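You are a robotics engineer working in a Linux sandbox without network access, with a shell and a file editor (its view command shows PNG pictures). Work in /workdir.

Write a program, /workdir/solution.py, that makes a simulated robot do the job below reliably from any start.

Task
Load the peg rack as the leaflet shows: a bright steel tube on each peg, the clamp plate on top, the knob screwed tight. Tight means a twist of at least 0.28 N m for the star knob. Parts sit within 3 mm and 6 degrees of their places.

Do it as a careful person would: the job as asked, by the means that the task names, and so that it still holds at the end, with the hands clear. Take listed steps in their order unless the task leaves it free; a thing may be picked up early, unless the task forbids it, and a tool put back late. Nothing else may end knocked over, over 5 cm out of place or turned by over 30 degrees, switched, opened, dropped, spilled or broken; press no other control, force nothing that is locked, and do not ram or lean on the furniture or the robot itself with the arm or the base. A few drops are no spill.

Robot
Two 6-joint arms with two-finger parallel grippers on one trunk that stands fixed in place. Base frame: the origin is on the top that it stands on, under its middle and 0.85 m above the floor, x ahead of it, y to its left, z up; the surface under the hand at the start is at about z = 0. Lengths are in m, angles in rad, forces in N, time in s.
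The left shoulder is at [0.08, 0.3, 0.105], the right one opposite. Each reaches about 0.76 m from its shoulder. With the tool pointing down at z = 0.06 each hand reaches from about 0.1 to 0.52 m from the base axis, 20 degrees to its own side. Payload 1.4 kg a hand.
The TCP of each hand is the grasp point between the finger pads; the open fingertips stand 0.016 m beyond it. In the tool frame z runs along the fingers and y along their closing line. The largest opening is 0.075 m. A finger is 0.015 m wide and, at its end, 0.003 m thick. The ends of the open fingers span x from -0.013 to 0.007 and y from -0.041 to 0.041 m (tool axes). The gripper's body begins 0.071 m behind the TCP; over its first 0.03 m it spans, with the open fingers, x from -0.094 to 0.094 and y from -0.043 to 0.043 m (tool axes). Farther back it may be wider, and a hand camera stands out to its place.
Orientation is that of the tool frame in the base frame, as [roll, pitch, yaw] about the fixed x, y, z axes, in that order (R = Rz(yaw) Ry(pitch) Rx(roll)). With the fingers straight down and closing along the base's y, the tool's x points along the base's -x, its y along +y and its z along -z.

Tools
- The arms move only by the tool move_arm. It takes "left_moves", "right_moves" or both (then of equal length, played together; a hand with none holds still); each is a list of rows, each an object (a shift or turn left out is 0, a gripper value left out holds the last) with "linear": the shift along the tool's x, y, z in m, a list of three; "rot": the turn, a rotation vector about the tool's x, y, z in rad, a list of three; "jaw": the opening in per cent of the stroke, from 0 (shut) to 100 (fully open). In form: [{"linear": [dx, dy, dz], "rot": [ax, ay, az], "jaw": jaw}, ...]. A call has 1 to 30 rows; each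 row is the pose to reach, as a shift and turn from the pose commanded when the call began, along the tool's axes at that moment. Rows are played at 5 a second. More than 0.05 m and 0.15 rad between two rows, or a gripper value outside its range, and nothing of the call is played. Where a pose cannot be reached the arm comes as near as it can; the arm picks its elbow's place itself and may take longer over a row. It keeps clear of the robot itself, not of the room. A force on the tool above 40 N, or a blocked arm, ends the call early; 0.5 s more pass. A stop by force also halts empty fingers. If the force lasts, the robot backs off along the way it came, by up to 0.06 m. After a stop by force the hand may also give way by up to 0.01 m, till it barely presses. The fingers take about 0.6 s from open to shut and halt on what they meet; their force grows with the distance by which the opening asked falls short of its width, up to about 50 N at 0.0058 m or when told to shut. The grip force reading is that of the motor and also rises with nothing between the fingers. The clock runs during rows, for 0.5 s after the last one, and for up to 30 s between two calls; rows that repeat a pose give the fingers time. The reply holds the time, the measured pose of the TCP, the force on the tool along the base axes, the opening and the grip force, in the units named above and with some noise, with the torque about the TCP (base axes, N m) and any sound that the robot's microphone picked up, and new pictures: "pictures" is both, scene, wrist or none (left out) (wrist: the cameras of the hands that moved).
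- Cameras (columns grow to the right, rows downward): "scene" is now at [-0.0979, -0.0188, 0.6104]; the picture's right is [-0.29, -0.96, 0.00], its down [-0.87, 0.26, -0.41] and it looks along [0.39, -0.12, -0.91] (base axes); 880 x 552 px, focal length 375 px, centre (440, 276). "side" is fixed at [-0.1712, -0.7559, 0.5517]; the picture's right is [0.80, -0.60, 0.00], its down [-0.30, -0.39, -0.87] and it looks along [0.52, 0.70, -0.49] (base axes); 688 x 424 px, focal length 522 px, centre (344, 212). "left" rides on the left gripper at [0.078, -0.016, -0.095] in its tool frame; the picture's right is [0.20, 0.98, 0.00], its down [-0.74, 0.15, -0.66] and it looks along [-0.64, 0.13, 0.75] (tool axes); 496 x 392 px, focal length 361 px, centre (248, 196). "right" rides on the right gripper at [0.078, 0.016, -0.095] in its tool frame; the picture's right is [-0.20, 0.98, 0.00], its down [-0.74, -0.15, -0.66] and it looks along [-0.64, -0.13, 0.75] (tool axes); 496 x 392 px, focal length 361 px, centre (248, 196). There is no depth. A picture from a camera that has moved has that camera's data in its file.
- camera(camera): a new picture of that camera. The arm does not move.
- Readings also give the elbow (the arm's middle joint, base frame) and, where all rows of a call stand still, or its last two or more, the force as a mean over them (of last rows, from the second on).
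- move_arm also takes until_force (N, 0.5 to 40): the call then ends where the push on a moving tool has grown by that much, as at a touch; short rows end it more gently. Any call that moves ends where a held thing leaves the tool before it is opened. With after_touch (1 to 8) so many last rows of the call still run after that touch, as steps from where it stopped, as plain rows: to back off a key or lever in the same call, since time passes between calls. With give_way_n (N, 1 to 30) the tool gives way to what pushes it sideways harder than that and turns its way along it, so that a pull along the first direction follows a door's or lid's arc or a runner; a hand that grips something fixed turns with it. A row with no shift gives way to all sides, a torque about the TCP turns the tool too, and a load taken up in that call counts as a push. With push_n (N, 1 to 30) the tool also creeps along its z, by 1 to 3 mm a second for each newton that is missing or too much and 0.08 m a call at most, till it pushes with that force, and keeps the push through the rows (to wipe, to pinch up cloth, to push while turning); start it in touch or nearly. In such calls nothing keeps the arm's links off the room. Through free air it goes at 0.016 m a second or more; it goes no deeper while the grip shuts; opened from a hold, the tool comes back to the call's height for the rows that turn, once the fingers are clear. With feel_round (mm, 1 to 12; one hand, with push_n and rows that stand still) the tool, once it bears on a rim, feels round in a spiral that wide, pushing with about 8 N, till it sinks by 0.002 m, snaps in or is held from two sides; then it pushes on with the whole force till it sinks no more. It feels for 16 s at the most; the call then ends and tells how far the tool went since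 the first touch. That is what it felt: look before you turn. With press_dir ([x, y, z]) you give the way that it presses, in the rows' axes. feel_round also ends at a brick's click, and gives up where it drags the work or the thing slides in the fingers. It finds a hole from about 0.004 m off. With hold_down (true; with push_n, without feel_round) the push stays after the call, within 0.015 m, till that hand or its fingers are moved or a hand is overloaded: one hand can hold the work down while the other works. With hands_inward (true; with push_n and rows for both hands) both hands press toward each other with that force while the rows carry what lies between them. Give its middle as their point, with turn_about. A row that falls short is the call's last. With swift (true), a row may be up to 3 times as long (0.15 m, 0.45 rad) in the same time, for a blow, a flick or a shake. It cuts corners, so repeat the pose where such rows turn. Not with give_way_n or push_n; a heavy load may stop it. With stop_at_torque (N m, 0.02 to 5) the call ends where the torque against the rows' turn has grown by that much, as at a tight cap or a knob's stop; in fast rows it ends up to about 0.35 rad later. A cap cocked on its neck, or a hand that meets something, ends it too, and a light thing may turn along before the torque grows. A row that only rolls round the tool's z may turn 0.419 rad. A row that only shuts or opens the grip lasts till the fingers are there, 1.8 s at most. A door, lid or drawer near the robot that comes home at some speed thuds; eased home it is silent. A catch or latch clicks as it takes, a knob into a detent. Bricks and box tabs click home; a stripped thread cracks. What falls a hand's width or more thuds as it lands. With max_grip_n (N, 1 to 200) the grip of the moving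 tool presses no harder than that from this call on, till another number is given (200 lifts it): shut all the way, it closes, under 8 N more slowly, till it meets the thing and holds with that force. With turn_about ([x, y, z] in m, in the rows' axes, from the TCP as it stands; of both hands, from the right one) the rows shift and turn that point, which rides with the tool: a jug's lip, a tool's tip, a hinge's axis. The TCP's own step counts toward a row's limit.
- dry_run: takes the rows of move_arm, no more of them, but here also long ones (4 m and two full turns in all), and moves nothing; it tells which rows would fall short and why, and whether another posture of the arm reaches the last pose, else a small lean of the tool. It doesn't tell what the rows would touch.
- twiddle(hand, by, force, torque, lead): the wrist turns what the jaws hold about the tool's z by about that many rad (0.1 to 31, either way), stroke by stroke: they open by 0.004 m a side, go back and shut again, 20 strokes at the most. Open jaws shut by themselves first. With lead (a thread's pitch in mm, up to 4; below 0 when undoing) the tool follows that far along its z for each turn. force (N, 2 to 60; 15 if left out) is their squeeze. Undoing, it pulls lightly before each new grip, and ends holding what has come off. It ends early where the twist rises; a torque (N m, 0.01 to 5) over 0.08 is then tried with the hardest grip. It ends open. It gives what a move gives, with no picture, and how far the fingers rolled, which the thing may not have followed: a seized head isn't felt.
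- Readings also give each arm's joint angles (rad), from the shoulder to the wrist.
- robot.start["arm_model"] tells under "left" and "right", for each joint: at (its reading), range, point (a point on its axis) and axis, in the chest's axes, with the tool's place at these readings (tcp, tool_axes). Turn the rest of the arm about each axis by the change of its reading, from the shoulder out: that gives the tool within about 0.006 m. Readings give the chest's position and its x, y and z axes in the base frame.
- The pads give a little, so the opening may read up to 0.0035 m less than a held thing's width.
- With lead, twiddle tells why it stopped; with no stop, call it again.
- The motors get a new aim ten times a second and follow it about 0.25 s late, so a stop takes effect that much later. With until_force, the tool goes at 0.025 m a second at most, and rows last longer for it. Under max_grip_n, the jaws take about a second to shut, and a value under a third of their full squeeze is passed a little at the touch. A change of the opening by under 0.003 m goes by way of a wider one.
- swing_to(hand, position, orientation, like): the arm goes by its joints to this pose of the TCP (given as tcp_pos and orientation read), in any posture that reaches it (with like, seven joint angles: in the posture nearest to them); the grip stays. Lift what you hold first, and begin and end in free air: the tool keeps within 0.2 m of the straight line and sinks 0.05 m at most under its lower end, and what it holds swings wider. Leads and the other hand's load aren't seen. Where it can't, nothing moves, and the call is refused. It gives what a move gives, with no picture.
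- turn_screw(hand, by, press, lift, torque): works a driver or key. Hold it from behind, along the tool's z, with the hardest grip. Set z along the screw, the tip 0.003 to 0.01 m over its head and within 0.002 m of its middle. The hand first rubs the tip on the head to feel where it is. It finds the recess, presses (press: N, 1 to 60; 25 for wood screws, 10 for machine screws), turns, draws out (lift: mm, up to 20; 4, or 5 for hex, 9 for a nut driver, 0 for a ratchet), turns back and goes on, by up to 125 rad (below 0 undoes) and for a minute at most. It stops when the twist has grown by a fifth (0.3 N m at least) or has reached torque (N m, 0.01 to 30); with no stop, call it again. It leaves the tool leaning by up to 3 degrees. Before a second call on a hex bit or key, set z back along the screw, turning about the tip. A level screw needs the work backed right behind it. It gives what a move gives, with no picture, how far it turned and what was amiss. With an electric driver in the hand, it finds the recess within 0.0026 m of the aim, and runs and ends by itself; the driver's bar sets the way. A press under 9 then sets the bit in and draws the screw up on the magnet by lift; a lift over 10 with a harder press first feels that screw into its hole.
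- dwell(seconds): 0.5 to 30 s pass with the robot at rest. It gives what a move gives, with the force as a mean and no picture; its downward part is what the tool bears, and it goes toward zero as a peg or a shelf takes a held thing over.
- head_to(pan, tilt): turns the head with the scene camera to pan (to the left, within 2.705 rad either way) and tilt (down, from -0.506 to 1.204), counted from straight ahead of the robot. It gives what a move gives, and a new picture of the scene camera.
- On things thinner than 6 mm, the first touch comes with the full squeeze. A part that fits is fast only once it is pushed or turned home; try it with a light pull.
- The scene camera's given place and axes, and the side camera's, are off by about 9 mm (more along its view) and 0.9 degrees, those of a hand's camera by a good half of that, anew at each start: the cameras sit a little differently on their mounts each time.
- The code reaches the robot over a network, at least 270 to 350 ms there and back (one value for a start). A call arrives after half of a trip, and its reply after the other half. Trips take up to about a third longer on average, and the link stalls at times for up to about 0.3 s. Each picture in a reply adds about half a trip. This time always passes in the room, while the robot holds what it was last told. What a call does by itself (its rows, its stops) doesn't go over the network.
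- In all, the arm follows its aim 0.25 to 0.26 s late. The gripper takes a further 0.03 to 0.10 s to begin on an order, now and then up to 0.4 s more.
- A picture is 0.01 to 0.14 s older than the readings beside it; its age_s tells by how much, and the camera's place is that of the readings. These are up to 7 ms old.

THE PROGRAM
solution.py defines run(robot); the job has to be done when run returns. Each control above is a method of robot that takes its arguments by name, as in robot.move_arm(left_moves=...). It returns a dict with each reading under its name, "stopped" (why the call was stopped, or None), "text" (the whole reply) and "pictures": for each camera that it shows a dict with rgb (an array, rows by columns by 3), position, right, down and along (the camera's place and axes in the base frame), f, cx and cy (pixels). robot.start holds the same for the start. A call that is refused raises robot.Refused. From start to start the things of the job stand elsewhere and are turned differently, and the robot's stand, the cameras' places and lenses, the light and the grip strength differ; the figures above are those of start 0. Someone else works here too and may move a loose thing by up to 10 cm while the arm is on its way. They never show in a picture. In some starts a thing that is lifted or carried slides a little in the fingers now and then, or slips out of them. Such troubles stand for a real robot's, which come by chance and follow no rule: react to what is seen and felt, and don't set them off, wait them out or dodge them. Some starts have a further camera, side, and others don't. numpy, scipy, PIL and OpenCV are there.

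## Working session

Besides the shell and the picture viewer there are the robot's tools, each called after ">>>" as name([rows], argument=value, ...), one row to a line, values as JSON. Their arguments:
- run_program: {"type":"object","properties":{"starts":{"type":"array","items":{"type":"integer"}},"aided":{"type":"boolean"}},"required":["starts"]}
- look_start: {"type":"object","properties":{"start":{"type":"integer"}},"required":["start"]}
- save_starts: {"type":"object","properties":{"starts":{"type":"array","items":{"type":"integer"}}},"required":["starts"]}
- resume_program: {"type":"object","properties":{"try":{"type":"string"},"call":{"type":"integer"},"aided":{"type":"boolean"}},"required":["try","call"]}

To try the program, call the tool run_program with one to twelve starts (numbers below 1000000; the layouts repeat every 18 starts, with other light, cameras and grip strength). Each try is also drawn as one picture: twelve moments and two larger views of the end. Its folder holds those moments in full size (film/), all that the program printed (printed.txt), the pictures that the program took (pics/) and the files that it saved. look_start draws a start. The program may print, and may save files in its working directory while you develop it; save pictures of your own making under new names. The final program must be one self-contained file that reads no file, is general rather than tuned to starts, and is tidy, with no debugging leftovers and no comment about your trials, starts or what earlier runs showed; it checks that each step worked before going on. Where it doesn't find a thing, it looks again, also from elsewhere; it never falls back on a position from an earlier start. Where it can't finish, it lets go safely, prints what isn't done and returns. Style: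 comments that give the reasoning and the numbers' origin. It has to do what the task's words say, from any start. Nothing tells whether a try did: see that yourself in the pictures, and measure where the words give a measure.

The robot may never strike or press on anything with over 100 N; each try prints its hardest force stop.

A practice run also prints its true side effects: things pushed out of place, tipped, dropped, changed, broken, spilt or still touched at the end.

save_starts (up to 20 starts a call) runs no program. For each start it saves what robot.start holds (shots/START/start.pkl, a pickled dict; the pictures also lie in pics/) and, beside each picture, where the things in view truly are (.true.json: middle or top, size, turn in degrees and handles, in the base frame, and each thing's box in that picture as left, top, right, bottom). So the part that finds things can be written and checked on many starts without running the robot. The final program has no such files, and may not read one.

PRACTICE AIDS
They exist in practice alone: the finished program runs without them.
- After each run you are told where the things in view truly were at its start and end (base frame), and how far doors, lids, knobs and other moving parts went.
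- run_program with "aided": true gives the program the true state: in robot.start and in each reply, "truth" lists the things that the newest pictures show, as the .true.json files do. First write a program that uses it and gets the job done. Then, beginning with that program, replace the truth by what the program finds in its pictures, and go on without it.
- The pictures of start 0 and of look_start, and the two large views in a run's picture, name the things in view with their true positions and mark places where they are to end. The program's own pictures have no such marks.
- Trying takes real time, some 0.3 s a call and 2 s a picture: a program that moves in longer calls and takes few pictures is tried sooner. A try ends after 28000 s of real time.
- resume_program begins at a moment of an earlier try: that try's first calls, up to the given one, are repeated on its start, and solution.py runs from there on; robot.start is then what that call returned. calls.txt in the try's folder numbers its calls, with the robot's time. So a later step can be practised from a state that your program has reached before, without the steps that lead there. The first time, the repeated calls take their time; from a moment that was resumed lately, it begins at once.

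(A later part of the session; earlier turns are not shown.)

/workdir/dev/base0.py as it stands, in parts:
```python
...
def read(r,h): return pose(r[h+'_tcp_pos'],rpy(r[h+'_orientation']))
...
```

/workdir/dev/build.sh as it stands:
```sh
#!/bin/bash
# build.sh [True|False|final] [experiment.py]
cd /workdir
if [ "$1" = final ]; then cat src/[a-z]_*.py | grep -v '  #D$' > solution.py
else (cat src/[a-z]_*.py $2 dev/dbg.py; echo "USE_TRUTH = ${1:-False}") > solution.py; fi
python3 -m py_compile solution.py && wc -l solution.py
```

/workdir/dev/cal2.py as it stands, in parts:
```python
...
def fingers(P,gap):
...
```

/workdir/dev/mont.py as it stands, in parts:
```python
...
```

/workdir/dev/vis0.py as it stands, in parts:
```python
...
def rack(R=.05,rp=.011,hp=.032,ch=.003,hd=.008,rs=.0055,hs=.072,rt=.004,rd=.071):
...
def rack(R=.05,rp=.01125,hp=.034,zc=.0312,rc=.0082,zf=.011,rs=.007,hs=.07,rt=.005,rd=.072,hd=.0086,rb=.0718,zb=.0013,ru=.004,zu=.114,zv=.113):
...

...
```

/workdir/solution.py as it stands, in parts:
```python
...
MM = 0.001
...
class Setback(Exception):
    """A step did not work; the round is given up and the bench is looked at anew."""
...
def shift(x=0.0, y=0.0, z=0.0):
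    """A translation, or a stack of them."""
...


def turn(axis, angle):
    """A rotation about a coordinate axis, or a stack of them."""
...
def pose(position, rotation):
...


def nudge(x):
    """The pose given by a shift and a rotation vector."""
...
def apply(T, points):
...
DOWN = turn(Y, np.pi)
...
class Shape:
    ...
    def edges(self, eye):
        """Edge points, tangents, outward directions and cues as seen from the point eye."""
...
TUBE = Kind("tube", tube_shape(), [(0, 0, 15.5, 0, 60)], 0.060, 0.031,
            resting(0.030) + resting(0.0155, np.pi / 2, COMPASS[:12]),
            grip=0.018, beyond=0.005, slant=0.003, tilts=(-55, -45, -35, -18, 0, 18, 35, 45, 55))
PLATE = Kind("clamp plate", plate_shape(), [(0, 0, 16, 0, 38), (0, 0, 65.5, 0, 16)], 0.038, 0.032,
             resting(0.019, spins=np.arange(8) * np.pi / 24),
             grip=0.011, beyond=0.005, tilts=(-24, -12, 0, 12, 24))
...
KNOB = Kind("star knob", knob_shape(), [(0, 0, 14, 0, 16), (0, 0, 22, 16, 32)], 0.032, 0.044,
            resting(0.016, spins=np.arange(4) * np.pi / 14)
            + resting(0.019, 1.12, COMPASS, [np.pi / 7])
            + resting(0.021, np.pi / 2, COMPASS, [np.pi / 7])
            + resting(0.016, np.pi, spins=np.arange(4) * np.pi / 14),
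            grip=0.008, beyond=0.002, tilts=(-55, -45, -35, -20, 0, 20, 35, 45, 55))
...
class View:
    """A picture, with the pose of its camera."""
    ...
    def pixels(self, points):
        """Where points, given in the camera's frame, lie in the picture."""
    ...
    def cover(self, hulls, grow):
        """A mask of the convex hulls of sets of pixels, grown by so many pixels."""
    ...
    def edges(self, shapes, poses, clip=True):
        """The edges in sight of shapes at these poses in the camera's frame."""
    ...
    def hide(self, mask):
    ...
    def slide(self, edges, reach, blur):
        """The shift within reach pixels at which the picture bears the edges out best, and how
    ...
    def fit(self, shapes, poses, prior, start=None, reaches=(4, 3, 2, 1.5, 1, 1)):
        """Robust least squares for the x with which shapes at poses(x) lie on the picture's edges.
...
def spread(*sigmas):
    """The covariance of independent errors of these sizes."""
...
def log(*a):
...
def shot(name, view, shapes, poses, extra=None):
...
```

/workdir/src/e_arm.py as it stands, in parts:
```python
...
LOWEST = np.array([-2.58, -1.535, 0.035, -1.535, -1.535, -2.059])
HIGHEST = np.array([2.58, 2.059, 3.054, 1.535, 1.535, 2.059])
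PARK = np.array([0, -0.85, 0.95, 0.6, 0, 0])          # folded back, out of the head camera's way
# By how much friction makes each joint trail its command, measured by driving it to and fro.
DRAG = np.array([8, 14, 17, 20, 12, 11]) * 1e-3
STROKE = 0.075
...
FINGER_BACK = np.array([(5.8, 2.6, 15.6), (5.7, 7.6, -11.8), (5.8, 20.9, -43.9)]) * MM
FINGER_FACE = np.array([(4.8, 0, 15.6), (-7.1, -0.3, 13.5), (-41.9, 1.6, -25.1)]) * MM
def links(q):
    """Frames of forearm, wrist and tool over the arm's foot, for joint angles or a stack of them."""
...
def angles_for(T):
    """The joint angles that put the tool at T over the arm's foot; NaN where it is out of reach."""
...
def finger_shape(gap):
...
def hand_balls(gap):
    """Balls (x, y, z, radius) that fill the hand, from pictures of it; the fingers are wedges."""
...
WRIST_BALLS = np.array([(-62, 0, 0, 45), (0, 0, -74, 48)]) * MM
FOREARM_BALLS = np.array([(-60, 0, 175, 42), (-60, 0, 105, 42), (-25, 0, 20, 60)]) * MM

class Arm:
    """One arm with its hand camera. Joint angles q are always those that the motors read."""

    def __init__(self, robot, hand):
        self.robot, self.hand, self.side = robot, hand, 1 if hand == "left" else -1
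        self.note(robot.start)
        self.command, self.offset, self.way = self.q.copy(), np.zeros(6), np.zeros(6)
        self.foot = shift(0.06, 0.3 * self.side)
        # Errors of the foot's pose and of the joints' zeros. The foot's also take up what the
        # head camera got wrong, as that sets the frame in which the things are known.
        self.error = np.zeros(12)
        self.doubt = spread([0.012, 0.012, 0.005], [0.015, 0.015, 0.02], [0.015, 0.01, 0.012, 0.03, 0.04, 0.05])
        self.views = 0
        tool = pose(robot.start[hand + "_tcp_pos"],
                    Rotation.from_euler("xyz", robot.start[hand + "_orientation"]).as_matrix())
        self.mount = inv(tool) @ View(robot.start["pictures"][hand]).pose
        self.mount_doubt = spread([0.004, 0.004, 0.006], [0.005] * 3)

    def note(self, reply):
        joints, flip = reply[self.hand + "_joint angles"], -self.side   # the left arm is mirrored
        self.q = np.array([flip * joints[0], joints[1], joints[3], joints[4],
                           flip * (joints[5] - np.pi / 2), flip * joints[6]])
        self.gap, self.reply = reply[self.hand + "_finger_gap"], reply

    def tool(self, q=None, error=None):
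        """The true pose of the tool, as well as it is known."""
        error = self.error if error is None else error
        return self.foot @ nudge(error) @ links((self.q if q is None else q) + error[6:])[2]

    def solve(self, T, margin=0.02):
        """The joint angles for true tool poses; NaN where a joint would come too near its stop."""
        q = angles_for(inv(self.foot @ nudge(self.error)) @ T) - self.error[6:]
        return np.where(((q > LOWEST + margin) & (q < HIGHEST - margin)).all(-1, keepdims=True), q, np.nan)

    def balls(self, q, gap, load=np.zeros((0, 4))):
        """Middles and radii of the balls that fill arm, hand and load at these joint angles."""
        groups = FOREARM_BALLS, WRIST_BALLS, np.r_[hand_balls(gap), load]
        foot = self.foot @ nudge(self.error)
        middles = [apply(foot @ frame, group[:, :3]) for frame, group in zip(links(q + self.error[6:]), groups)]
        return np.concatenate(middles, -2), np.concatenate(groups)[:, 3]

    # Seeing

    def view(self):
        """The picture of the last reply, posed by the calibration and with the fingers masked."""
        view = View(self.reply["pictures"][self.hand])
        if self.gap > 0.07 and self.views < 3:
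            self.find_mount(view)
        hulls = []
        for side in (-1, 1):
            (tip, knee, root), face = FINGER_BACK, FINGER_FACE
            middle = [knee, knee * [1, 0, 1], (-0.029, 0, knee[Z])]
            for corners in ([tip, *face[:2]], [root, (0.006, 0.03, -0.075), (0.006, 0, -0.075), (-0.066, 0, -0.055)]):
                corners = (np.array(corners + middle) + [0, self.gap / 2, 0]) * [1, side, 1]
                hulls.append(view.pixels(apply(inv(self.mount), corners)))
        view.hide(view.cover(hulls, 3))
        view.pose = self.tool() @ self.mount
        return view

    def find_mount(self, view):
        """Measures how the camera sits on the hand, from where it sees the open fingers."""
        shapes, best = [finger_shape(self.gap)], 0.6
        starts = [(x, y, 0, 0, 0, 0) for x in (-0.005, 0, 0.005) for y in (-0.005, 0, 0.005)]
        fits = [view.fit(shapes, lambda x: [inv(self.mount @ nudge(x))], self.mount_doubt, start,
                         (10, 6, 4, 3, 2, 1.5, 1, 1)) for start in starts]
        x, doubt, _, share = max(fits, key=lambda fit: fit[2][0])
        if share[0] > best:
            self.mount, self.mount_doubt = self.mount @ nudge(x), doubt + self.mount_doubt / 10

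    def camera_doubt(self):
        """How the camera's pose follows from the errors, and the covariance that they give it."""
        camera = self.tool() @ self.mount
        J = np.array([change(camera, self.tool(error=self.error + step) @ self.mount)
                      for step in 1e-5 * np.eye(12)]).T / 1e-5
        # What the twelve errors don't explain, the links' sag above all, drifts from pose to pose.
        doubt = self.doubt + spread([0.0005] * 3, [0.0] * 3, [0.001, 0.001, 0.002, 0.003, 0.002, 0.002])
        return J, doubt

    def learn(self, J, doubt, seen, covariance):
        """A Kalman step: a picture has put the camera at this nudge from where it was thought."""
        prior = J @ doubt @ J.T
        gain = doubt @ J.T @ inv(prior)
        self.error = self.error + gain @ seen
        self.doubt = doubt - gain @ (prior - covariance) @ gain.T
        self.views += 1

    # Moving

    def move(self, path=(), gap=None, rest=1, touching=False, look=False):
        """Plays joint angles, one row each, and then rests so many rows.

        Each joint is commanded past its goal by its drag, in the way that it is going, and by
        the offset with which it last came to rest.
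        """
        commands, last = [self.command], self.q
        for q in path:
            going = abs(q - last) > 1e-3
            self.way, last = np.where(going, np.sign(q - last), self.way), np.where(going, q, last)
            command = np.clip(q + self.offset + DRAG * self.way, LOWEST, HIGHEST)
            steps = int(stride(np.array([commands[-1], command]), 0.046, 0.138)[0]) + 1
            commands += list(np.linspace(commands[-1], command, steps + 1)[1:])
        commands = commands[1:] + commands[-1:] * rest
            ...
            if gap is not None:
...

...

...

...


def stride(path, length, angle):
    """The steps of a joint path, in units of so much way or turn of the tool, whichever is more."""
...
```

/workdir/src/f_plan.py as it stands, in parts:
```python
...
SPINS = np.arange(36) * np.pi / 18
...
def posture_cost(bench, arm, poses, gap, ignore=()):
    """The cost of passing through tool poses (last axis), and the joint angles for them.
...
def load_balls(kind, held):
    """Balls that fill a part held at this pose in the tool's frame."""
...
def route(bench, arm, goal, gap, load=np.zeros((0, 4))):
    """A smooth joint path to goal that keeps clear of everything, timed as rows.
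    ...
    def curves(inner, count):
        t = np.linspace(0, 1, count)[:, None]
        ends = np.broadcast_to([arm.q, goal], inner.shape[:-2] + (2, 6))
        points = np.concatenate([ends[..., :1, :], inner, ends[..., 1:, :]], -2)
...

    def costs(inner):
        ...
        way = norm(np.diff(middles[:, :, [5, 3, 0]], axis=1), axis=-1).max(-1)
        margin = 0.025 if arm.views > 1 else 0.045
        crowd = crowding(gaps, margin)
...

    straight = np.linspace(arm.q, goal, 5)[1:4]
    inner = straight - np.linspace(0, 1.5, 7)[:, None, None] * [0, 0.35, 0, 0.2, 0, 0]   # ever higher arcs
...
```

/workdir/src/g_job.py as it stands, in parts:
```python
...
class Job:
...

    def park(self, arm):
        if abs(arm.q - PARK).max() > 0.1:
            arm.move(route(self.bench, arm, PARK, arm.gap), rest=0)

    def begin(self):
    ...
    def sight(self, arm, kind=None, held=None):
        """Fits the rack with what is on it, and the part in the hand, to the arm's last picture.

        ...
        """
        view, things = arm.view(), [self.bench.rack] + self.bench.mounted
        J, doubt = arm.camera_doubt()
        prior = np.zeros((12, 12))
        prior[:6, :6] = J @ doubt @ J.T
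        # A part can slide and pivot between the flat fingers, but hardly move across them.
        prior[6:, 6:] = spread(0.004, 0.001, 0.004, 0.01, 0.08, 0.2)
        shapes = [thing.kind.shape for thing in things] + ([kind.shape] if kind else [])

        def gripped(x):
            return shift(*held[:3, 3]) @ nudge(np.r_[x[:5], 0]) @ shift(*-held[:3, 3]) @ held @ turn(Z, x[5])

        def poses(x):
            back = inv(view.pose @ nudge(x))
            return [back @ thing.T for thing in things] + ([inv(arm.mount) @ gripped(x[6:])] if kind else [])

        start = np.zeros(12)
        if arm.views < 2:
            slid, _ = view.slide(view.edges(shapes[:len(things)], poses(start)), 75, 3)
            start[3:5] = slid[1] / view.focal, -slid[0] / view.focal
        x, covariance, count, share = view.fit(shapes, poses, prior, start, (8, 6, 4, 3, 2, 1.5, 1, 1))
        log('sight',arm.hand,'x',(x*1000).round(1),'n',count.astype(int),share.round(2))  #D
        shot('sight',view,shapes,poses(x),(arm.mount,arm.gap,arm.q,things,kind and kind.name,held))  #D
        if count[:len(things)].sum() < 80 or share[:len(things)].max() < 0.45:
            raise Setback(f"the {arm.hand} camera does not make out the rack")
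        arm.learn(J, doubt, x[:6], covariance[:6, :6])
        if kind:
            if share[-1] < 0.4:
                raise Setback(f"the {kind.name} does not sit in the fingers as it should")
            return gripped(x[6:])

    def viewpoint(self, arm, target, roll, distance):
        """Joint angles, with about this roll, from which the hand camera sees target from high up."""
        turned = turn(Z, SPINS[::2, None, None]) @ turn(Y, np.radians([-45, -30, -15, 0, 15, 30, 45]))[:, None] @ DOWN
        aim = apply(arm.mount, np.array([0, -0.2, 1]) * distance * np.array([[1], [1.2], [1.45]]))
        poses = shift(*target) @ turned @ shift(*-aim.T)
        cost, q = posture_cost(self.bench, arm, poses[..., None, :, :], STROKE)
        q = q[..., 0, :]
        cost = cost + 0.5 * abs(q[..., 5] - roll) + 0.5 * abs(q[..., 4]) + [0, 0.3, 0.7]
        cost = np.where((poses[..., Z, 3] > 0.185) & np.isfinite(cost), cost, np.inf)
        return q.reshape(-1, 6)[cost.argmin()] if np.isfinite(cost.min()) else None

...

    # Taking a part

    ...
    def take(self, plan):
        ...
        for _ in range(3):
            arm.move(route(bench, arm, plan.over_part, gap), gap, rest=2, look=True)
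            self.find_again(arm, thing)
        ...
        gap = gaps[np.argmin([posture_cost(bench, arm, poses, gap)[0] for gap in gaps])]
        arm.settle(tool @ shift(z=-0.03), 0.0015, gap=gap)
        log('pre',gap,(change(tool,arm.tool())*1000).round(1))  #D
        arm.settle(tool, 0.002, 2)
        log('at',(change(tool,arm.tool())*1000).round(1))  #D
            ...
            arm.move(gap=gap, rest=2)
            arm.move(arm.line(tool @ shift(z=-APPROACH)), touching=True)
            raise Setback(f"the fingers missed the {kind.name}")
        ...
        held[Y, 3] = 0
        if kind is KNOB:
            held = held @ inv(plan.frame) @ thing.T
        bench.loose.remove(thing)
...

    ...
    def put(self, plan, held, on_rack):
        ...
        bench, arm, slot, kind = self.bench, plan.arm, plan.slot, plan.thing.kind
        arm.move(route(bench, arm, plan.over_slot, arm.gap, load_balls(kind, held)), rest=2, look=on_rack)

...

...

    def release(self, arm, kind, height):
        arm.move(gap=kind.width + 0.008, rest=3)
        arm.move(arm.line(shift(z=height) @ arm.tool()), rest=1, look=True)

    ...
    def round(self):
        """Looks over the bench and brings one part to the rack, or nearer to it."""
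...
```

View /workdir/v/m.png

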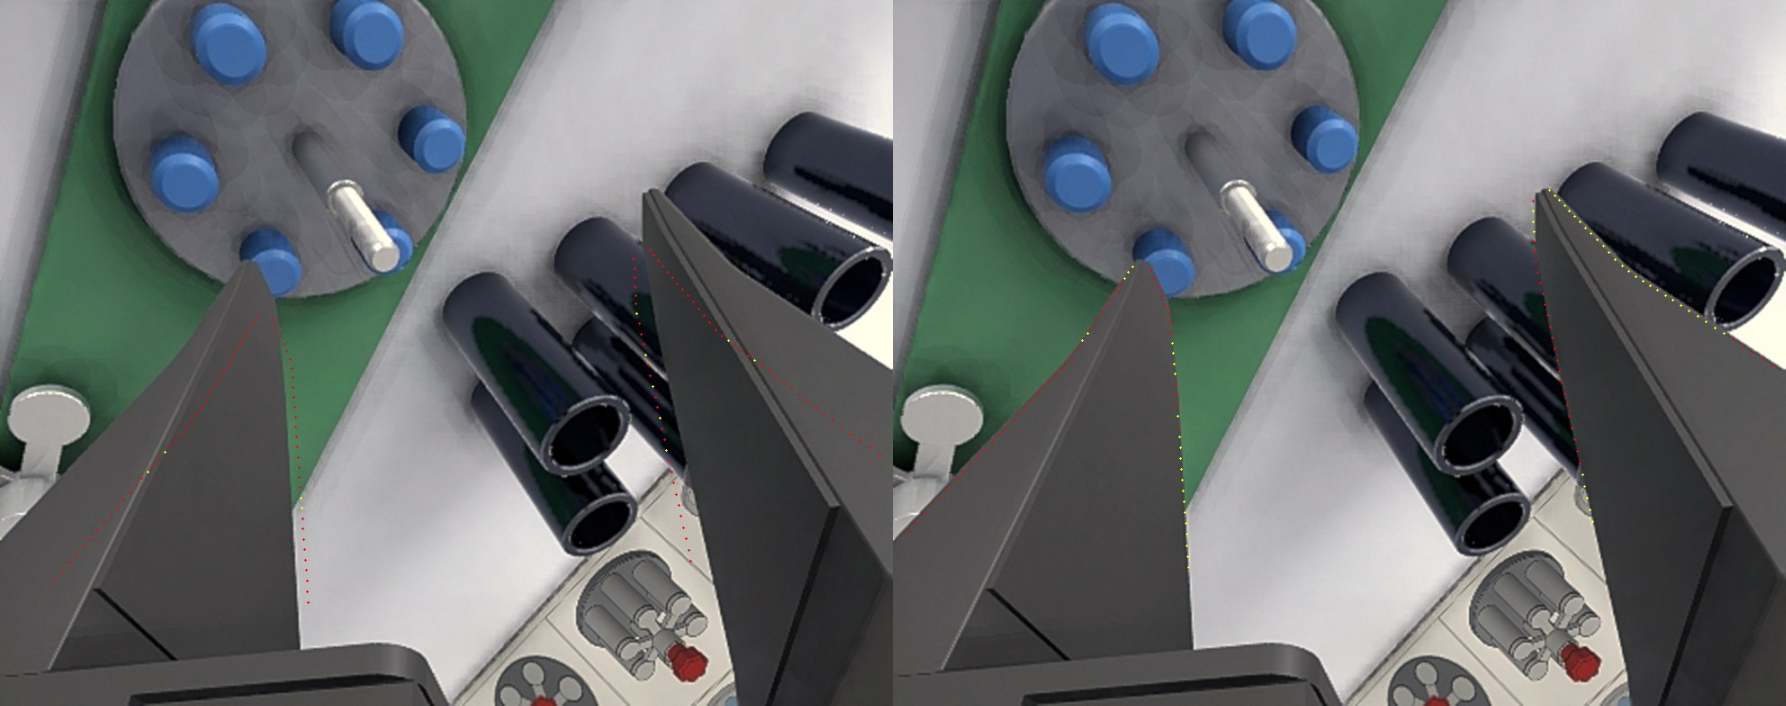

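```bash
cd /workdir && python3 - <<'E'
import re
p='src/e_arm.py'; s=open(p).read()
a=s.index('class Arm:'); b=s.index('def stride(')
new='''class Arm:
    """One arm with its hand camera. Joint angles q are always those that the motors read."""

    def __init__(self, robot, hand):
        self.robot, self.hand, self.side = robot, hand, 1 if hand == "left" else -1
        self.note(robot.start)
        self.aim, self.command = self.q, self.q
        self.way, self.offset = np.zeros(6), np.zeros(6)
        self.foot = shift(0.06, 0.3 * self.side)
        tool = pose(robot.start[hand + "_tcp_pos"],
                    Rotation.from_euler("xyz", robot.start[hand + "_orientation"]).as_matrix())
        self.given_mount = inv(tool) @ View(robot.start["pictures"][hand]).pose
        # The errors of the foot's pose, of the joints' zeros and of the camera's mount. The
        # foot's also take up what the head camera got wrong, as that sets the frame in which the
        # things are known. The readings' 2 to 6 degrees are mostly the wrist's.
        self.error = np.zeros(18)
        self.doubt = spread([0.012, 0.012, 0.005], [0.015, 0.015, 0.02], [0.015, 0.01, 0.012, 0.02, 0.04, 0.05],
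                            [0.005, 0.005, 0.007], [0.007] * 3)
        self.mount_known, self.viewpoints = False, []
        self.view()

    def note(self, reply):
        joints, flip = reply[self.hand + "_joint angles"], -self.side   # the left arm is mirrored
        self.q = np.array([flip * joints[0], joints[1], joints[3], joints[4],
                           flip * (joints[5] - np.pi / 2), flip * joints[6]])
        self.gap, self.reply = reply[self.hand + "_finger_gap"], reply

    def tool(self, q=None, error=None):
        """The true pose of the tool, as well as it is known."""
        error = self.error if error is None else error
        return self.foot @ nudge(error) @ links((self.q if q is None else q) + error[6:12])[2]

    def mount(self, error=None):
        """The camera's pose in the tool's frame."""
        return self.given_mount @ nudge((self.error if error is None else error)[12:])

    def camera(self, error=None):
        return self.tool(error=error) @ self.mount(error)

    def solve(self, T, margin=0.02):
        """The joint angles for true tool poses; NaN where a joint would come too near its stop."""
        q = angles_for(inv(self.foot @ nudge(self.error)) @ T) - self.error[6:12]
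        return np.where(((q > LOWEST + margin) & (q < HIGHEST - margin)).all(-1, keepdims=True), q, np.nan)

    def balls(self, q, gap, load=np.zeros((0, 4))):
        """Middles and radii of the balls that fill arm, hand and load at these joint angles."""
        groups = FOREARM_BALLS, WRIST_BALLS, np.r_[hand_balls(gap), load]
        foot = self.foot @ nudge(self.error)
        middles = [apply(foot @ frame, group[:, :3]) for frame, group in zip(links(q + self.error[6:12]), groups)]
        return np.concatenate(middles, -2), np.concatenate(groups)[:, 3]

    # Seeing

    def view(self):
        """The picture of the last reply, posed by the calibration and with the fingers masked."""
        view = View(self.reply["pictures"][self.hand])
        if self.gap > 0.07 and not self.mount_known:
            self.find_mount(view)
        hulls = []
        for side in (-1, 1):
            (tip, knee, root), face = FINGER_BACK, FINGER_FACE
            middle = [knee, knee * [1, 0, 1], (-0.029, 0, knee[Z])]
            for corners in ([tip, *face[:2]], [root, (0.006, 0.03, -0.075), (0.006, 0, -0.075), (-0.066, 0, -0.055)]):
                corners = (np.array(corners + middle) + [0, self.gap / 2, 0]) * [1, side, 1]
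                hulls.append(view.pixels(apply(inv(self.mount()), corners)))
        view.hide(view.cover(hulls, 3))
        view.pose = self.camera()
        return view

    def find_mount(self, view):
        """Measures how the camera sits on the hand, from where it sees the open fingers."""
        shapes, fits = [finger_shape(self.gap)], []

        def poses(x):
            return [inv(self.mount() @ nudge(x))]

        for ahead in np.arange(-18, 19, 4) * MM:
            start = np.array([0, 0, ahead, 0, 0, 0])
            slid, _ = view.slide(view.edges(shapes, poses(start)), 70, 2)
            start[:2] = -slid / view.focal * (0.105 - ahead)   # the fingers are about 0.105 m away
            fits.append(view.fit(shapes, poses, self.prior(self.mount), start, (8, 6, 4, 3, 2, 1.5, 1, 1)))
        x, covariance, count, share = max(fits, key=lambda fit: fit[2][0])
        log('mount',self.hand,(x*1000).round(1),count,share.round(2))  #D
        if share[0] > 0.7:
            self.learn(self.mount, x, covariance)
            self.mount_known = True

    def slope(self, frame):
        """How the pose frame(error) follows from the errors."""
        return np.array([change(frame(), frame(self.error + step)) for step in 1e-5 * np.eye(18)]).T / 1e-5

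    def prior(self, frame):
        """The covariance of that pose."""
        J = self.slope(frame)
        return J @ (self.doubt + DRIFT) @ J.T

    def learn(self, frame, seen, covariance):
        """A Kalman step: a fit with prior(frame) has put the pose at this nudge from frame()."""
        prior = self.prior(frame)
        gain = (self.doubt + DRIFT) @ self.slope(frame).T @ inv(prior)
        self.error = self.error + gain @ seen
        self.doubt = self.doubt + DRIFT - gain @ (prior - covariance) @ gain.T

    # Moving

    def move(self, path=(), gap=None, rest=1, look=False):
        """Plays joint angles, one row each, and then rests so many rows.

        Each joint is commanded past its goal by its drag, in the way that it is going.
        """
        commands = [self.command]
        for q in path:
            self.way = np.where(abs(q - self.aim) > 3e-4, np.sign(q - self.aim), self.way)
            self.aim, command = q, np.clip(q + self.offset + DRAG * self.way, LOWEST, HIGHEST)
            steps = int(stride(np.array([commands[-1], command]), 0.046, 0.138)[0]) + 1
            commands += list(np.linspace(commands[-1], command, steps + 1)[1:])
        commands = commands[1:] + commands[-1:] * rest
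        for first in range(0, len(commands), 30):
            chunk, start = commands[first:first + 30], links(self.command)[2]
            rows = [{"linear": step[:3].tolist(), "rot": step[3:].tolist()}
                    for step in (change(start, T) for T in links(np.array(chunk))[2])]
            if gap is not None:
                for row in rows:
                    row["jaw"] = float(np.clip(100 * gap / STROKE, 0, 100))
            pictures = "wrist" if look and first + 30 >= len(commands) else "none"
            self.note(self.robot.move_arm(**{self.hand + "_moves": rows}, pictures=pictures))
            self.command = chunk[-1]
            if self.reply["stopped"]:
                reason = self.reply["stopped"]
                self.take_over()
                raise Setback(f"the {self.hand} arm was stopped: {reason}")

    def take_over(self):
        """Rows count from the commanded pose, which isn't told after a stop or the robot's own
        routines. So the arm is sent to where it stands, which makes that pose known again."""
        self.aim = self.command = np.clip(self.q, LOWEST, HIGHEST)
        self.way, self.offset = np.zeros(6), np.zeros(6)
        T = self.foot @ links(self.command)[2]
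        self.note(self.robot.swing_to(hand=self.hand, position=T[:3, 3].tolist(),
                                      orientation=Rotation.from_matrix(T[:3, :3]).as_euler("xyz").tolist()))

    def line(self, goal, step=0.008, start=None):
        """Joint angles along the straight line to the pose goal, from where the tool was last sent."""
        start = self.tool(self.aim) if start is None else start
        way = change(start, goal)
        count = int(max(norm(way[:3]) / step, norm(way[3:]) / (5 * step))) + 1
        path = self.solve(np.array([start @ nudge(way * k / count) for k in range(1, count + 1)]), -0.02)
        if np.isnan(path).any():
            raise Setback(f"the {self.hand} arm cannot follow a straight line")
        return path

    def settle(self, goal, onward, within, tries=4, **options):
        """Comes to rest at a pose close by, ready to go on in the direction onward.

        Friction is repeatable only while no joint turns back. So the joints take a run-up in the
        way that they will go next, and each try is shifted by part of the miss before it.
        """
        behind = shift(*-0.005 * np.asarray(onward)) @ goal
        start, end = self.line(behind)[-1], self.line(goal)[-1]
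        way = np.where(abs(end - start) > 3e-4, np.sign(end - start), np.where(end < self.aim, -1, 1))
        for _ in range(tries):
            run_up = np.linspace(start - 0.008 * way, end, 4)
            self.move(np.r_[self.line(behind)[:-1], run_up[:1], run_up], **options)
            self.offset = np.clip(self.offset + 0.6 * (end - self.q), -0.04, 0.04)
            miss = self.tool()[:3, 3] - goal[:3, 3]
            if norm(np.cross(miss, onward)) < within and abs(miss @ onward) < 0.002:
                break


'''
s=s[:a]+new+s[b:]
s=s.replace("DRAG = np.array([8, 14, 17, 20, 12, 11]) * 1e-3","""DRAG = np.array([7, 15, 13, 14, 10, 9]) * 1e-3
# What the errors of an arm's calibration (see Arm) change by from pose to pose, by sag and play.
DRIFT = spread([0.0005] * 3, [0.0] * 3, [0.001, 0.001, 0.002, 0.003, 0.002, 0.003], [0.0] * 6)""")
open(p,'w').write(s)

p='src/f_plan.py'; s=open(p).read()
s=s.replace("margin = 0.025 if arm.views > 1 else 0.045","margin = 0.025 if len(arm.viewpoints) > 1 else 0.045")
s=s.replace("np.broadcast_to([arm.q, goal]","np.broadcast_to([arm.aim, goal]").replace("np.linspace(arm.q, goal, 5)","np.linspace(arm.aim, goal, 5)")
open(p,'w').write(s)

p='src/g_job.py'; s=open(p).read()
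a=s.index('        view, things = arm.view(), [self.bench.rack]'); b=s.index('    # Taking a part')
s=s[:a]+'''        view, things = arm.view(), [self.bench.rack] + self.bench.mounted
        prior = np.zeros((12, 12))
        prior[:6, :6] = arm.prior(arm.camera)
        # A part can slide and pivot between the flat fingers, but hardly move across them.
        prior[6:, 6:] = spread(0.004, 0.001, 0.004, 0.01, 0.08, 0.2)
        shapes = [thing.kind.shape for thing in things] + ([kind.shape] if kind else [])

        def gripped(x):
            return shift(*held[:3, 3]) @ nudge(np.r_[x[:5], 0]) @ shift(*-held[:3, 3]) @ held @ turn(Z, x[5])

        def poses(x):
            back = inv(view.pose @ nudge(x))
            return [back @ thing.T for thing in things] + ([inv(arm.mount()) @ gripped(x[6:])] if kind else [])

        start = np.zeros(12)
        if len(arm.viewpoints) < 3:
            slid, _ = view.slide(view.edges(shapes[:len(things)], poses(start)), 75, 3)
            start[3:5] = slid[1] / view.focal, -slid[0] / view.focal
        x, covariance, count, share = view.fit(shapes, poses, prior, start, (8, 6, 4, 3, 2, 1.5, 1, 1))
        log('sight',arm.hand,'x',(x*1000).round(1),'n',count.astype(int),share.round(2))  #D
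        shot('sight',view,shapes,poses(x),(arm.mount(),arm.gap,arm.q,things,kind and kind.name,held))  #D
        if count[:len(things)].sum() < 80 or share[:len(things)].max() < 0.45:
            raise Setback(f"the {arm.hand} camera does not make out the rack")
        arm.learn(arm.camera, x[:6], covariance[:6, :6])
        if kind:
            if share[-1] < 0.4:
                raise Setback(f"the {kind.name} does not sit in the fingers as it should")
            return gripped(x[6:])

    def viewpoint(self, arm, target):
        """Joint angles from which the hand camera sees target from high up, unlike those before."""
        leans = turn(Y, np.radians([-45, -30, -15, 0, 15, 30, 45]))[:, None]
        aim = apply(arm.mount(), np.array([0, -0.2, 1]) * np.array([[0.22], [0.26], [0.32]]))
        poses = shift(*target) @ turn(Z, SPINS[::2, None, None]) @ leans @ DOWN @ shift(*-aim.T)
        cost, q = posture_cost(self.bench, arm, poses[..., None, :, :], STROKE)
        q = q[..., 0, :]
        cost = cost + 0.2 * abs(q[..., 5]) + 0.2 * abs(q[..., 4]) + [0, 0.2, 0.5]
        for earlier in arm.viewpoints:
            cost = cost + 2 * np.exp(-norm(q - earlier, axis=-1))
        cost = np.where((poses[..., Z, 3] > 0.185) & np.isfinite(cost), cost, np.inf)
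        return q.reshape(-1, 6)[cost.argmin()] if np.isfinite(cost.min()) else None

    def calibrate(self, arm):
        """Three views of the rack from unlike postures tell the arm's errors apart."""
        while len(arm.viewpoints) < 3:
            q = self.viewpoint(arm, self.bench.rack.place + [0, 0, 0.03])
            if q is None:
                raise Setback(f"the {arm.hand} hand cannot get a view of the rack")
            self.travel(arm, q, STROKE, look=True)
            self.sight(arm)
            arm.viewpoints.append(q)

'''+s[b:]
s=s.replace('''    def park(self, arm):
        if abs(arm.q - PARK).max() > 0.1:
            arm.move(route(self.bench, arm, PARK, arm.gap), rest=0)
''','''    def travel(self, arm, goal, gap=None, load=np.zeros((0, 4)), look=False):
        arm.offset = np.zeros(6)
        path = route(self.bench, arm, goal, max(gap or 0, arm.gap), load)
        arm.move(path, gap, rest=2 if look else 0, look=look)

    def park(self, arm):
        if abs(arm.q - PARK).max() > 0.1:
            self.travel(arm, PARK)
''')
s=s.replace("(arm.mount,arm.gap","(arm.mount(),arm.gap")
s=s.replace("arm.move(route(bench, arm, plan.over_part, gap), gap, rest=2, look=True)","self.travel(arm, plan.over_part, gap, look=True)")
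s=s.replace("arm.settle(tool @ shift(z=-0.03), 0.0015, gap=gap)","arm.settle(tool @ shift(z=-0.03), tool[:3, Z], 0.0012, gap=gap)")
s=s.replace("arm.settle(tool, 0.002, 2)","arm.move(arm.line(tool, 0.006))")
s=s.replace(", touching=True","")
s=s.replace("if kind is KNOB:\n            held = held @ inv","if kind is not TUBE:\n            held = held @ inv")
a=s.index("        arm.move(route(bench, arm, plan.over_slot"); b=s.index("    def release(")
s=s[:a]+'''        self.travel(arm, plan.over_slot, load=load_balls(kind, held), look=on_rack)

        def tool_at(height):
            now = inv(slot.T) @ arm.tool() @ held
            spin = np.arctan2(now[Y, X] - now[X, Y], now[X, X] + now[Y, Y])
            if kind is PLATE and on_rack:
                spin = np.round(spin / (np.pi / 3)) * np.pi / 3
            return shift(z=height) @ slot.T @ turn(Z, spin) @ inv(held)

        def height():
            return (arm.tool() @ held)[Z, 3] - slot.T[Z, 3]

        for attempt in range(5):
            if on_rack:
                held = self.sight(arm, kind, held)
                arm.settle(tool_at(slot.entry + 0.005), (0, 0, -1), 0.002, 2, look=True)
                held = self.sight(arm, kind, held)
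            top = tool_at(slot.entry + 0.004)
            arm.settle(top, (0, 0, -1), 0.0007 if on_rack else 0.002)
            log('over',((arm.tool()-top)[:3,3]*1000).round(1))  #D
            for depth in ([slot.entry - 0.008] if slot.entry > 0.008 else []) + [-0.003]:
                arm.move(arm.line(shift(z=depth - slot.entry - 0.004) @ top, 0.004))
                log('down',depth,round(height(),4),((arm.tool()-top)[:3,3]*1000).round(1),arm.reply[arm.hand+'_ft_force'])  #D
                if height() > depth + 0.005:
                    break
            if height() < (0.004 if kind is not KNOB else 0.002) or not on_rack:
                return arm.tool() @ held
            arm.move(arm.line(tool_at(slot.hover)), rest=2, look=True)
        raise Setback(f"the {kind.name} does not go on")

'''+s[b:]
s=s.replace("arm.line(shift(z=height) @ arm.tool())","arm.line(shift(z=height) @ arm.tool(arm.aim))")
open(p,'w').write(s)
E
dev/build.sh True; cat > dev/t4.py <<'E'
import sys,pickle,os
sys.path.insert(0,'/workdir')
import solution as S
from solution import *
S.log=lambda *a: print(*a)
class R: pass
for st in map(int,sys.argv[1:]):
    r=R(); r.start=pickle.load(open(f'shots/{st}/start.pkl','rb')); print(st,end=' ')
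    Arm(r,'left'); print('  ',end=' '); Arm(r,'right')
E
export OMP_NUM_THREADS=1 OPENBLAS_NUM_THREADS=1; time python3 dev/t4.py $(seq 0 17)
```

```text
1446 solution.py
0 mount left [-1.9  2.9  3.1 -0.2 -2.1  2.2] [119.] [0.89]
   mount right [ 0.1 -4.8 -2.6  1.6  0.2  4.2] [131.] [0.97]
1 mount left [ 2.  -1.1  4.6 -2.  -1.   2.1] [103.] [0.79]
   mount right [-2.5 -0.7  0.7  0.2  0.1  1.8] [102.] [0.77]
2 mount left [ 1.8 -3.2  6.7 -3.4  3.3  7.4] [94.] [0.72]
   mount right [-0.9 -2.9 -9.2  0.9 -0.7 -3.4] [90.] [0.66]
3 mount left [ 5.6  1.  -0.7  2.1 -2.6 -1.1] [122.] [0.93]
   mount right [-0.5  0.6 13.7  7.1 -1.3 -3.8] [119.] [0.96]
4 mount left [ 2.4 -2.   8.5 -1.6  3.6  8.6] [114.] [0.89]
   mount right [ 4.3  7.  -2.3 -4.8  3.1  1.7] [135.] [0.99]
5 mount left [-0.7  0.2 10.2 -1.4  0.8  5.7] [117.] [0.91]
   mount right [-4.  -1.3 -2.7  0.6 -2.7  4.1] [131.] [0.99]
6 mount left [-1.2 -3.9  0.1  7.9  2.5  5.7] [107.] [0.79]
   mount right [ 5.   3.7  7.1  0.5  2.9 -3.2] [129.] [0.98]
7 mount left [-2.1  6.6 -1.6 -2.9  0.7  9.1] [123.] [0.9]
   mount right [ 0.9  7.7 -5.1  3.  -0.5 -2.8] [134.] [0.99]
8 mount left [ -0.9  -0.4  -1.2 -10.5   2.5   7.8] [125.] [0.92]
   mount right [-3.5 -5.3 -2.3  4.9 -2.5 -2.5] [133.] [1.]
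9 mount left [ 0.   3.5  1.8 -1.1  2.7  6.9] [88.] [0.66]
   mount right [-4.7  4.2 11.9  2.2 -0.3  1.9] [83.] [0.66]
10 mount left [ 5.   1.7  6.8 -2.8 -1.  -5.7] [75.] [0.59]
   mount right [ 2.  -0.7  0.6 -1.6  1.2 -3. ] [88.] [0.65]
11 mount left [ 0.7  0.7 12.3  2.4 -2.1 -3.6] [113.] [0.9]
   mount right [-2.5  0.9 -4.8  4.8  0.2 -3.2] [134.] [1.]
12 mount left [-0.3 -5.2 -5.6  2.1  2.8 11. ] [112.] [0.82]
   mount right [ 1.2  9.5  6.1 -7.3  0.7 -1.6] [96.] [0.73]
13 mount left [-7.9 -2.2  7.4  5.1 -1.   2.6] [108.] [0.82]
   mount right [-2.4 -4.2  2.5  2.9 -2.6 -1.9] [97.] [0.74]
14 mount left [ 4.1 -8.   1.5  0.6  0.9 -1.4] [102.] [0.78]
   mount right [-2.6  5.4 -2.3 -2.2  2.9  8.2] [132.] [0.99]
15 mount left [ 2.3  2.4 -4.2  1.3 -1.7 -4.9] [122.] [0.9]
   mount right [-2.9 -0.5 -1.9 -1.7 -2.   0.6] [129.] [0.97]
16 mount left [-0.7  0.   2.8  3.5 -3.  -3.8] [118.] [0.89]
   mount right [-4.2  2.7 -8.6  4.6 -1.9  3. ] [134.] [1.]
17 mount left [ 1.8 -5.5 13.9 -2.3 -1.3 -1.1] [113.] [0.91]
   mount right [-0.2 -0.5 -0.4  4.5 -2.5 -3.9] [132.] [0.99]
real	0m34.929s
user	0m32.535s
sys	0m0.938s
```

```bash
cd /workdir && sed -i 's/if share\[0\] > 0.7:/if share[0] > 0.6:/' src/e_arm.py && dev/build.sh True
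```

```text
1446 solution.py
```

>>> run_program(starts=[12], aided=true)

```text
start 12: the program ran to its end; ended at 119 s after 32 calls; force stops 0; side effects: bath tube is still touched; picture: runs/010_start12/film.png
truly, at the start (base frame, m): bright tube middle [0.373, 0.038, 0.03], turned 58.0 degrees; bright tube middle [0.165, 0.02, 0.03], turned 149.0 degrees; bright tube middle [0.198, 0.227, 0.03], turned 161.0 degrees; bright tube middle [0.335, 0.224, 0.03], turned -168.0 degrees; bright tube middle [0.178, 0.136, 0.03], turned 38.0 degrees; bright tube middle [0.407, 0.097, 0.03], turned -102.0 degrees; clamp plate middle [0.216, -0.333, 0.031], turned 33.0 degrees; star knob middle [0.239, -0.501, 0.016], turned -69.0 degrees; black cylinder middle [0.461, -0.236, 0.059], turned 58.0 degrees; loose back film margin middle [0.423, 0.401, 0.169], turned to -0.0 degrees (shut -100.0, open 100.0); black cylinder middle [0.41, -0.183, 0.059], turned 21.0 degrees; black cylinder middle [0.512, -0.181, 0.059], turned 95.0 degrees; wooden dowel middle [0.323, 0.44, 0.049], turned -55.0 degrees; emergency stop button middle [0.287, 0.436, 0.145], slid to 0.0 (shut 0.0, open 0.005); black cylinder middle [0.46, -0.13, 0.059], turned -16.0 degrees; teach pendant middle [0.379, 0.522, 0.101], turned -90.0 degrees
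truly, at the end (base frame, m): bright tube middle [0.373, 0.038, 0.03], turned 58.0 degrees; bright tube middle [0.276, -0.078, 0.077], turned 120.0 degrees; bright tube middle [0.198, 0.227, 0.03], turned 161.0 degrees; bright tube middle [0.335, 0.224, 0.03], turned -168.0 degrees; bright tube middle [0.178, 0.136, 0.03], turned 38.0 degrees; bright tube middle [0.407, 0.097, 0.03], turned -102.0 degrees; clamp plate middle [0.216, -0.333, 0.031], turned 33.0 degrees; star knob middle [0.239, -0.501, 0.016], turned -69.0 degrees; peg rack middle [0.275, -0.13, 0.069], turned -90.0 degrees; green kit board middle [0.275, -0.13, 0.006], turned -90.0 degrees; black cylinder middle [0.41, -0.183, 0.059], turned 21.0 degrees; black cylinder middle [0.46, -0.13, 0.059], turned -16.0 degrees; black cylinder middle [0.509, -0.076, 0.059], turned -53.0 degrees; black cylinder middle [0.461, -0.236, 0.059], turned 58.0 degrees; black cylinder middle [0.512, -0.181, 0.059], turned 95.0 degrees; black cylinder middle [0.563, -0.022, 0.059], turned -90.0 degrees
truly, parts that move: loose back film margin turns from -100 (shut) to 100 (open) degrees: -0 at the start, -0 to -0 on the way, -0 at the end; emergency stop button slides from 0 (shut) to 5 (open) mm: 0 at the start, 0 to 0 on the way, 0 at the end
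setbacks: ['the right camera does not make out the rack']
```

```bash
cd /workdir && grep -v -E 'survey|route' $(ls -d runs/* | tail -1)/log.txt | cut -c1-220
```

```text
  0     0 mount left [-0.3 -5.2 -5.6  2.1  2.8 11. ] [112.] [0.82]
  0     0 mount right [ 1.2  9.5  6.1 -7.3  0.7 -1.6] [96.] [0.73]
  6    20 PLAN tube right [0.164 0.021 0.03 ] -> 0 [ 0.273 -0.079  0.052] (0.27, 0.25, 0.0, 0) [ 1.36  0.35  1.49  1.29  0.   -0.89] [ 0.91  0.24  1.61  1.29  0.   -0.83]
  8    48 sight right x [ 10.3  -2.4  10.9 -51.5 -14.8  34.7   0.    0.    0.    0.    0.    0. ] n [347] [0.97]
 10    60 sight right x [-5.7  1.9 -3.6  5.5 39.6  3.3  0.   0.   0.   0.   0.   0. ] n [355] [0.97]
 11    63 sight right x [ 0.6  1.  -0.3  1.   0.6  2.9  0.   0.   0.   0.   0.   0. ] n [347] [0.94]
 13    75 again True [(0.74, array([ 0.4, -1.1,  3.1]), array([ 0.  , -0.01,  1.  ]))]
 13    75 replan (0.63, 0.38, 0.0, 0) [  3.  -7.  -9.  35.  33. -55.]
 14    78 pre 0.056999999999999995 [  0.   -0.9 -31.2   2.   -4.3  -2.1]
 15    80 at [-0.7  0.5 -0.1  1.5 -1.6 -7.1]
 16    82 grip 0.0313 55.8 [-0.7 -0.4  0.1  5.7 -1.  -8.1]
 18    88 sight right x [ -0.5   0.2   0.7  -2.2  -2.3  -0.6   0.    1.   -1.    4.1 -35.6  -0. ] n [88 64] [0.94 0.82]
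 20    93 sight right x [ 0.4 -0.   0.  -0.3  1.1  1.3 -0.   0.   0.   2.  -0.9 -0. ] n [87 64] [0.96 0.82]
 21    95 over [-0.3 -0.3 -1.8]
 22    97 down 0.016 0.0157 [  0.5  -1.6 -12.3] [1.3, 0.8, 0.8]
 23    99 down -0.003 0.005 [  0.5  -2.1 -23. ] [1.9, 4.6, 10.0]
 24   101 sight right x [ 0.4  0.2  1.1 -2.4  1.8 -0.8 -0.   0.  -0.   0.6 -0.9 -0. ] n [91 66] [0.87 0.86]
 25   104 sight right x [ 0.2  0.1 -0.6  0.9  1.2 -0.3 -0.  -0.   0.   0.2  0.1 -0. ] n [89 66] [0.93 0.86]
 27   108 over [-0.2 -0.3  0.5]
 28   110 down 0.016 0.0173 [ -0.4  -0.3 -10.7] [-0.1, 0.3, 0.3]
 29   112 down -0.003 0.0045 [ -0.7  -0.9 -23.5] [2.2, 5.2, 9.7]
 30   114 sight right x [-0.6 -0.2  0.8 -1.5  0.4 -3.1 -0.   0.  -0.  -0.2 -1.   0. ] n [96 66] [0.94 0.86]
 32   119 sight right x [-0.5 -0.4 -0.7  2.8 -0.3  0.9  0.   0.  -0.  -0.2  0.2 -0. ] n [78 64] [0.84 0.83]
 32   119 SETBACK the right camera does not make out the rack
 32   119 cpu 26
```

```bash
cd /workdir && cat > dev/rel.py <<'E'
import sys,pickle
sys.path.insert(0,'/workdir')
from solution import *
for s in pickle.load(open(sys.argv[1]+'/shots.pkl','rb')):
    if s['name']=='sight' and s['extra'][4]:
        r=inv(s['poses'][0])@s['poses'][-1]
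        T={t['name']:t for t in s['truth']}; nm=[n for n in T if s['extra'][4] in n][0]
        c=min((t for t in s['truth'] if t['name']==nm),key=lambda t:-t['centre'][2])
        print(s['call'],(r[:3,3]*1000).round(1),r[:3,2].round(3),'truth',c['centre'],c['tilt'],'held',(s['extra'][5][:3,3]*1000).round(1))
E
python3 dev/rel.py runs/010_start12; rm -f v/m.png; python3 dev/mont.py v/m.png 2 0.9 runs/010_start12/d018_sight.jpg runs/010_start12/d032_sight.jpg
```

```text
18 [49.7  1.1 72.8] [-0.03  -0.013  0.999] truth [0.274, -0.078, 0.08] 1 held [ 0.7  0.  22.9]
20 [51.2 -0.5 68.8] [-0.003 -0.001  1.   ] truth [0.276, -0.076, 0.076] 1 held [ 0.7  1.  21.9]
24 [47.   1.4 73.5] [ 0.015 -0.002  1.   ] truth [0.274, -0.08, 0.081] 2 held [ 0.7  1.  21.9]
25 [50.   1.5 69.9] [-0.002 -0.     1.   ] truth [0.274, -0.077, 0.078] 1 held [ 0.7  1.  21.9]
30 [48.   0.9 71.8] [ 0.008 -0.013  1.   ] truth [0.274, -0.079, 0.079] 2 held [ 0.7  1.  21.9]
32 [50.2 -0.7 69.4] [0.003 0.    1.   ] truth [0.276, -0.078, 0.077] 1 held [ 0.6  1.  21.9]
```

View /workdir/v/m.png

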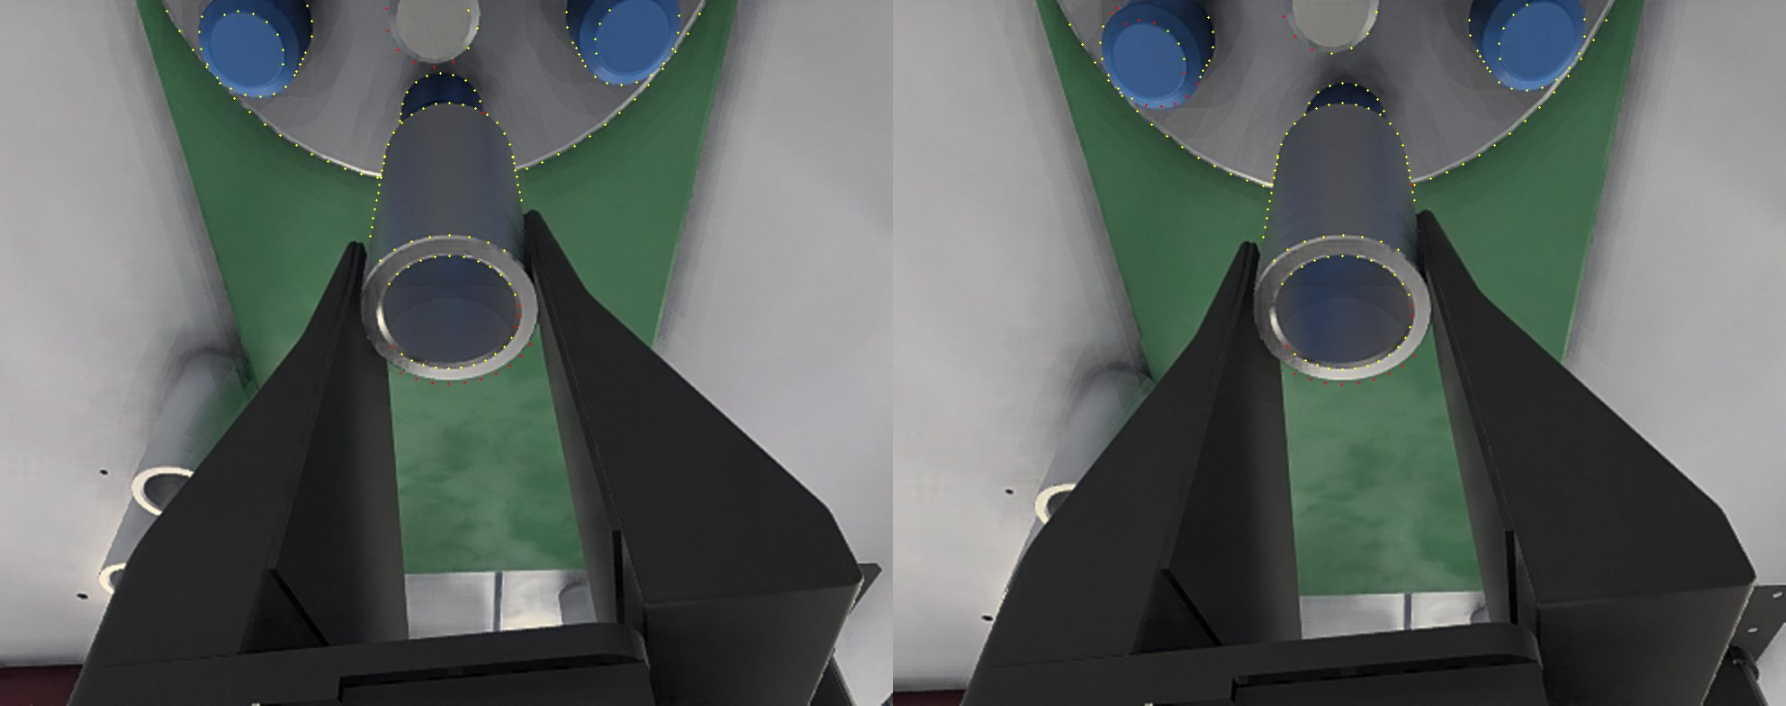

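```bash
cd /workdir && python3 - <<'E'
import sys,pickle
sys.path.insert(0,'/workdir')
from solution import *
S=pickle.load(open('runs/010_start12/shots.pkl','rb'))
s=[s for s in S if s['call']==32][0]
print([t for t in s['truth'] if 'rack' in t['name'] or t['centre'][2]>.07])
ims=[]
for s in S:
    if s['call'] in (13,32):
        im=s['pic']['rgb']; c=(220,95) if s['call']==13 else (250,130)
        v=View(s['pic']); c=v.pixels(s['poses'][-1][:3,3]).astype(int); c[1]=max(c[1]+15,90)
        ims.append(cv2.resize(im[c[1]-90:c[1]+90,c[0]-70:c[0]+70,::-1],None,fx=5,fy=5,interpolation=cv2.INTER_CUBIC))
cv2.imwrite('v/z.png',np.hstack(ims))
E
```

```text
[{'name': 'bright tube', 'centre': [0.276, -0.078, 0.077], 'size': [0.031, 0.031, 0.06], 'yaw': 120.0, 'tilt': 1, 'foot_top_z': [0.047, 0.108]}, {'name': 'peg rack', 'centre': [0.275, -0.13, 0.069], 'size': [0.144, 0.144, 0.114], 'yaw': -90.0, 'tilt': 0, 'foot_top_z': [0.012, 0.126]}]
```

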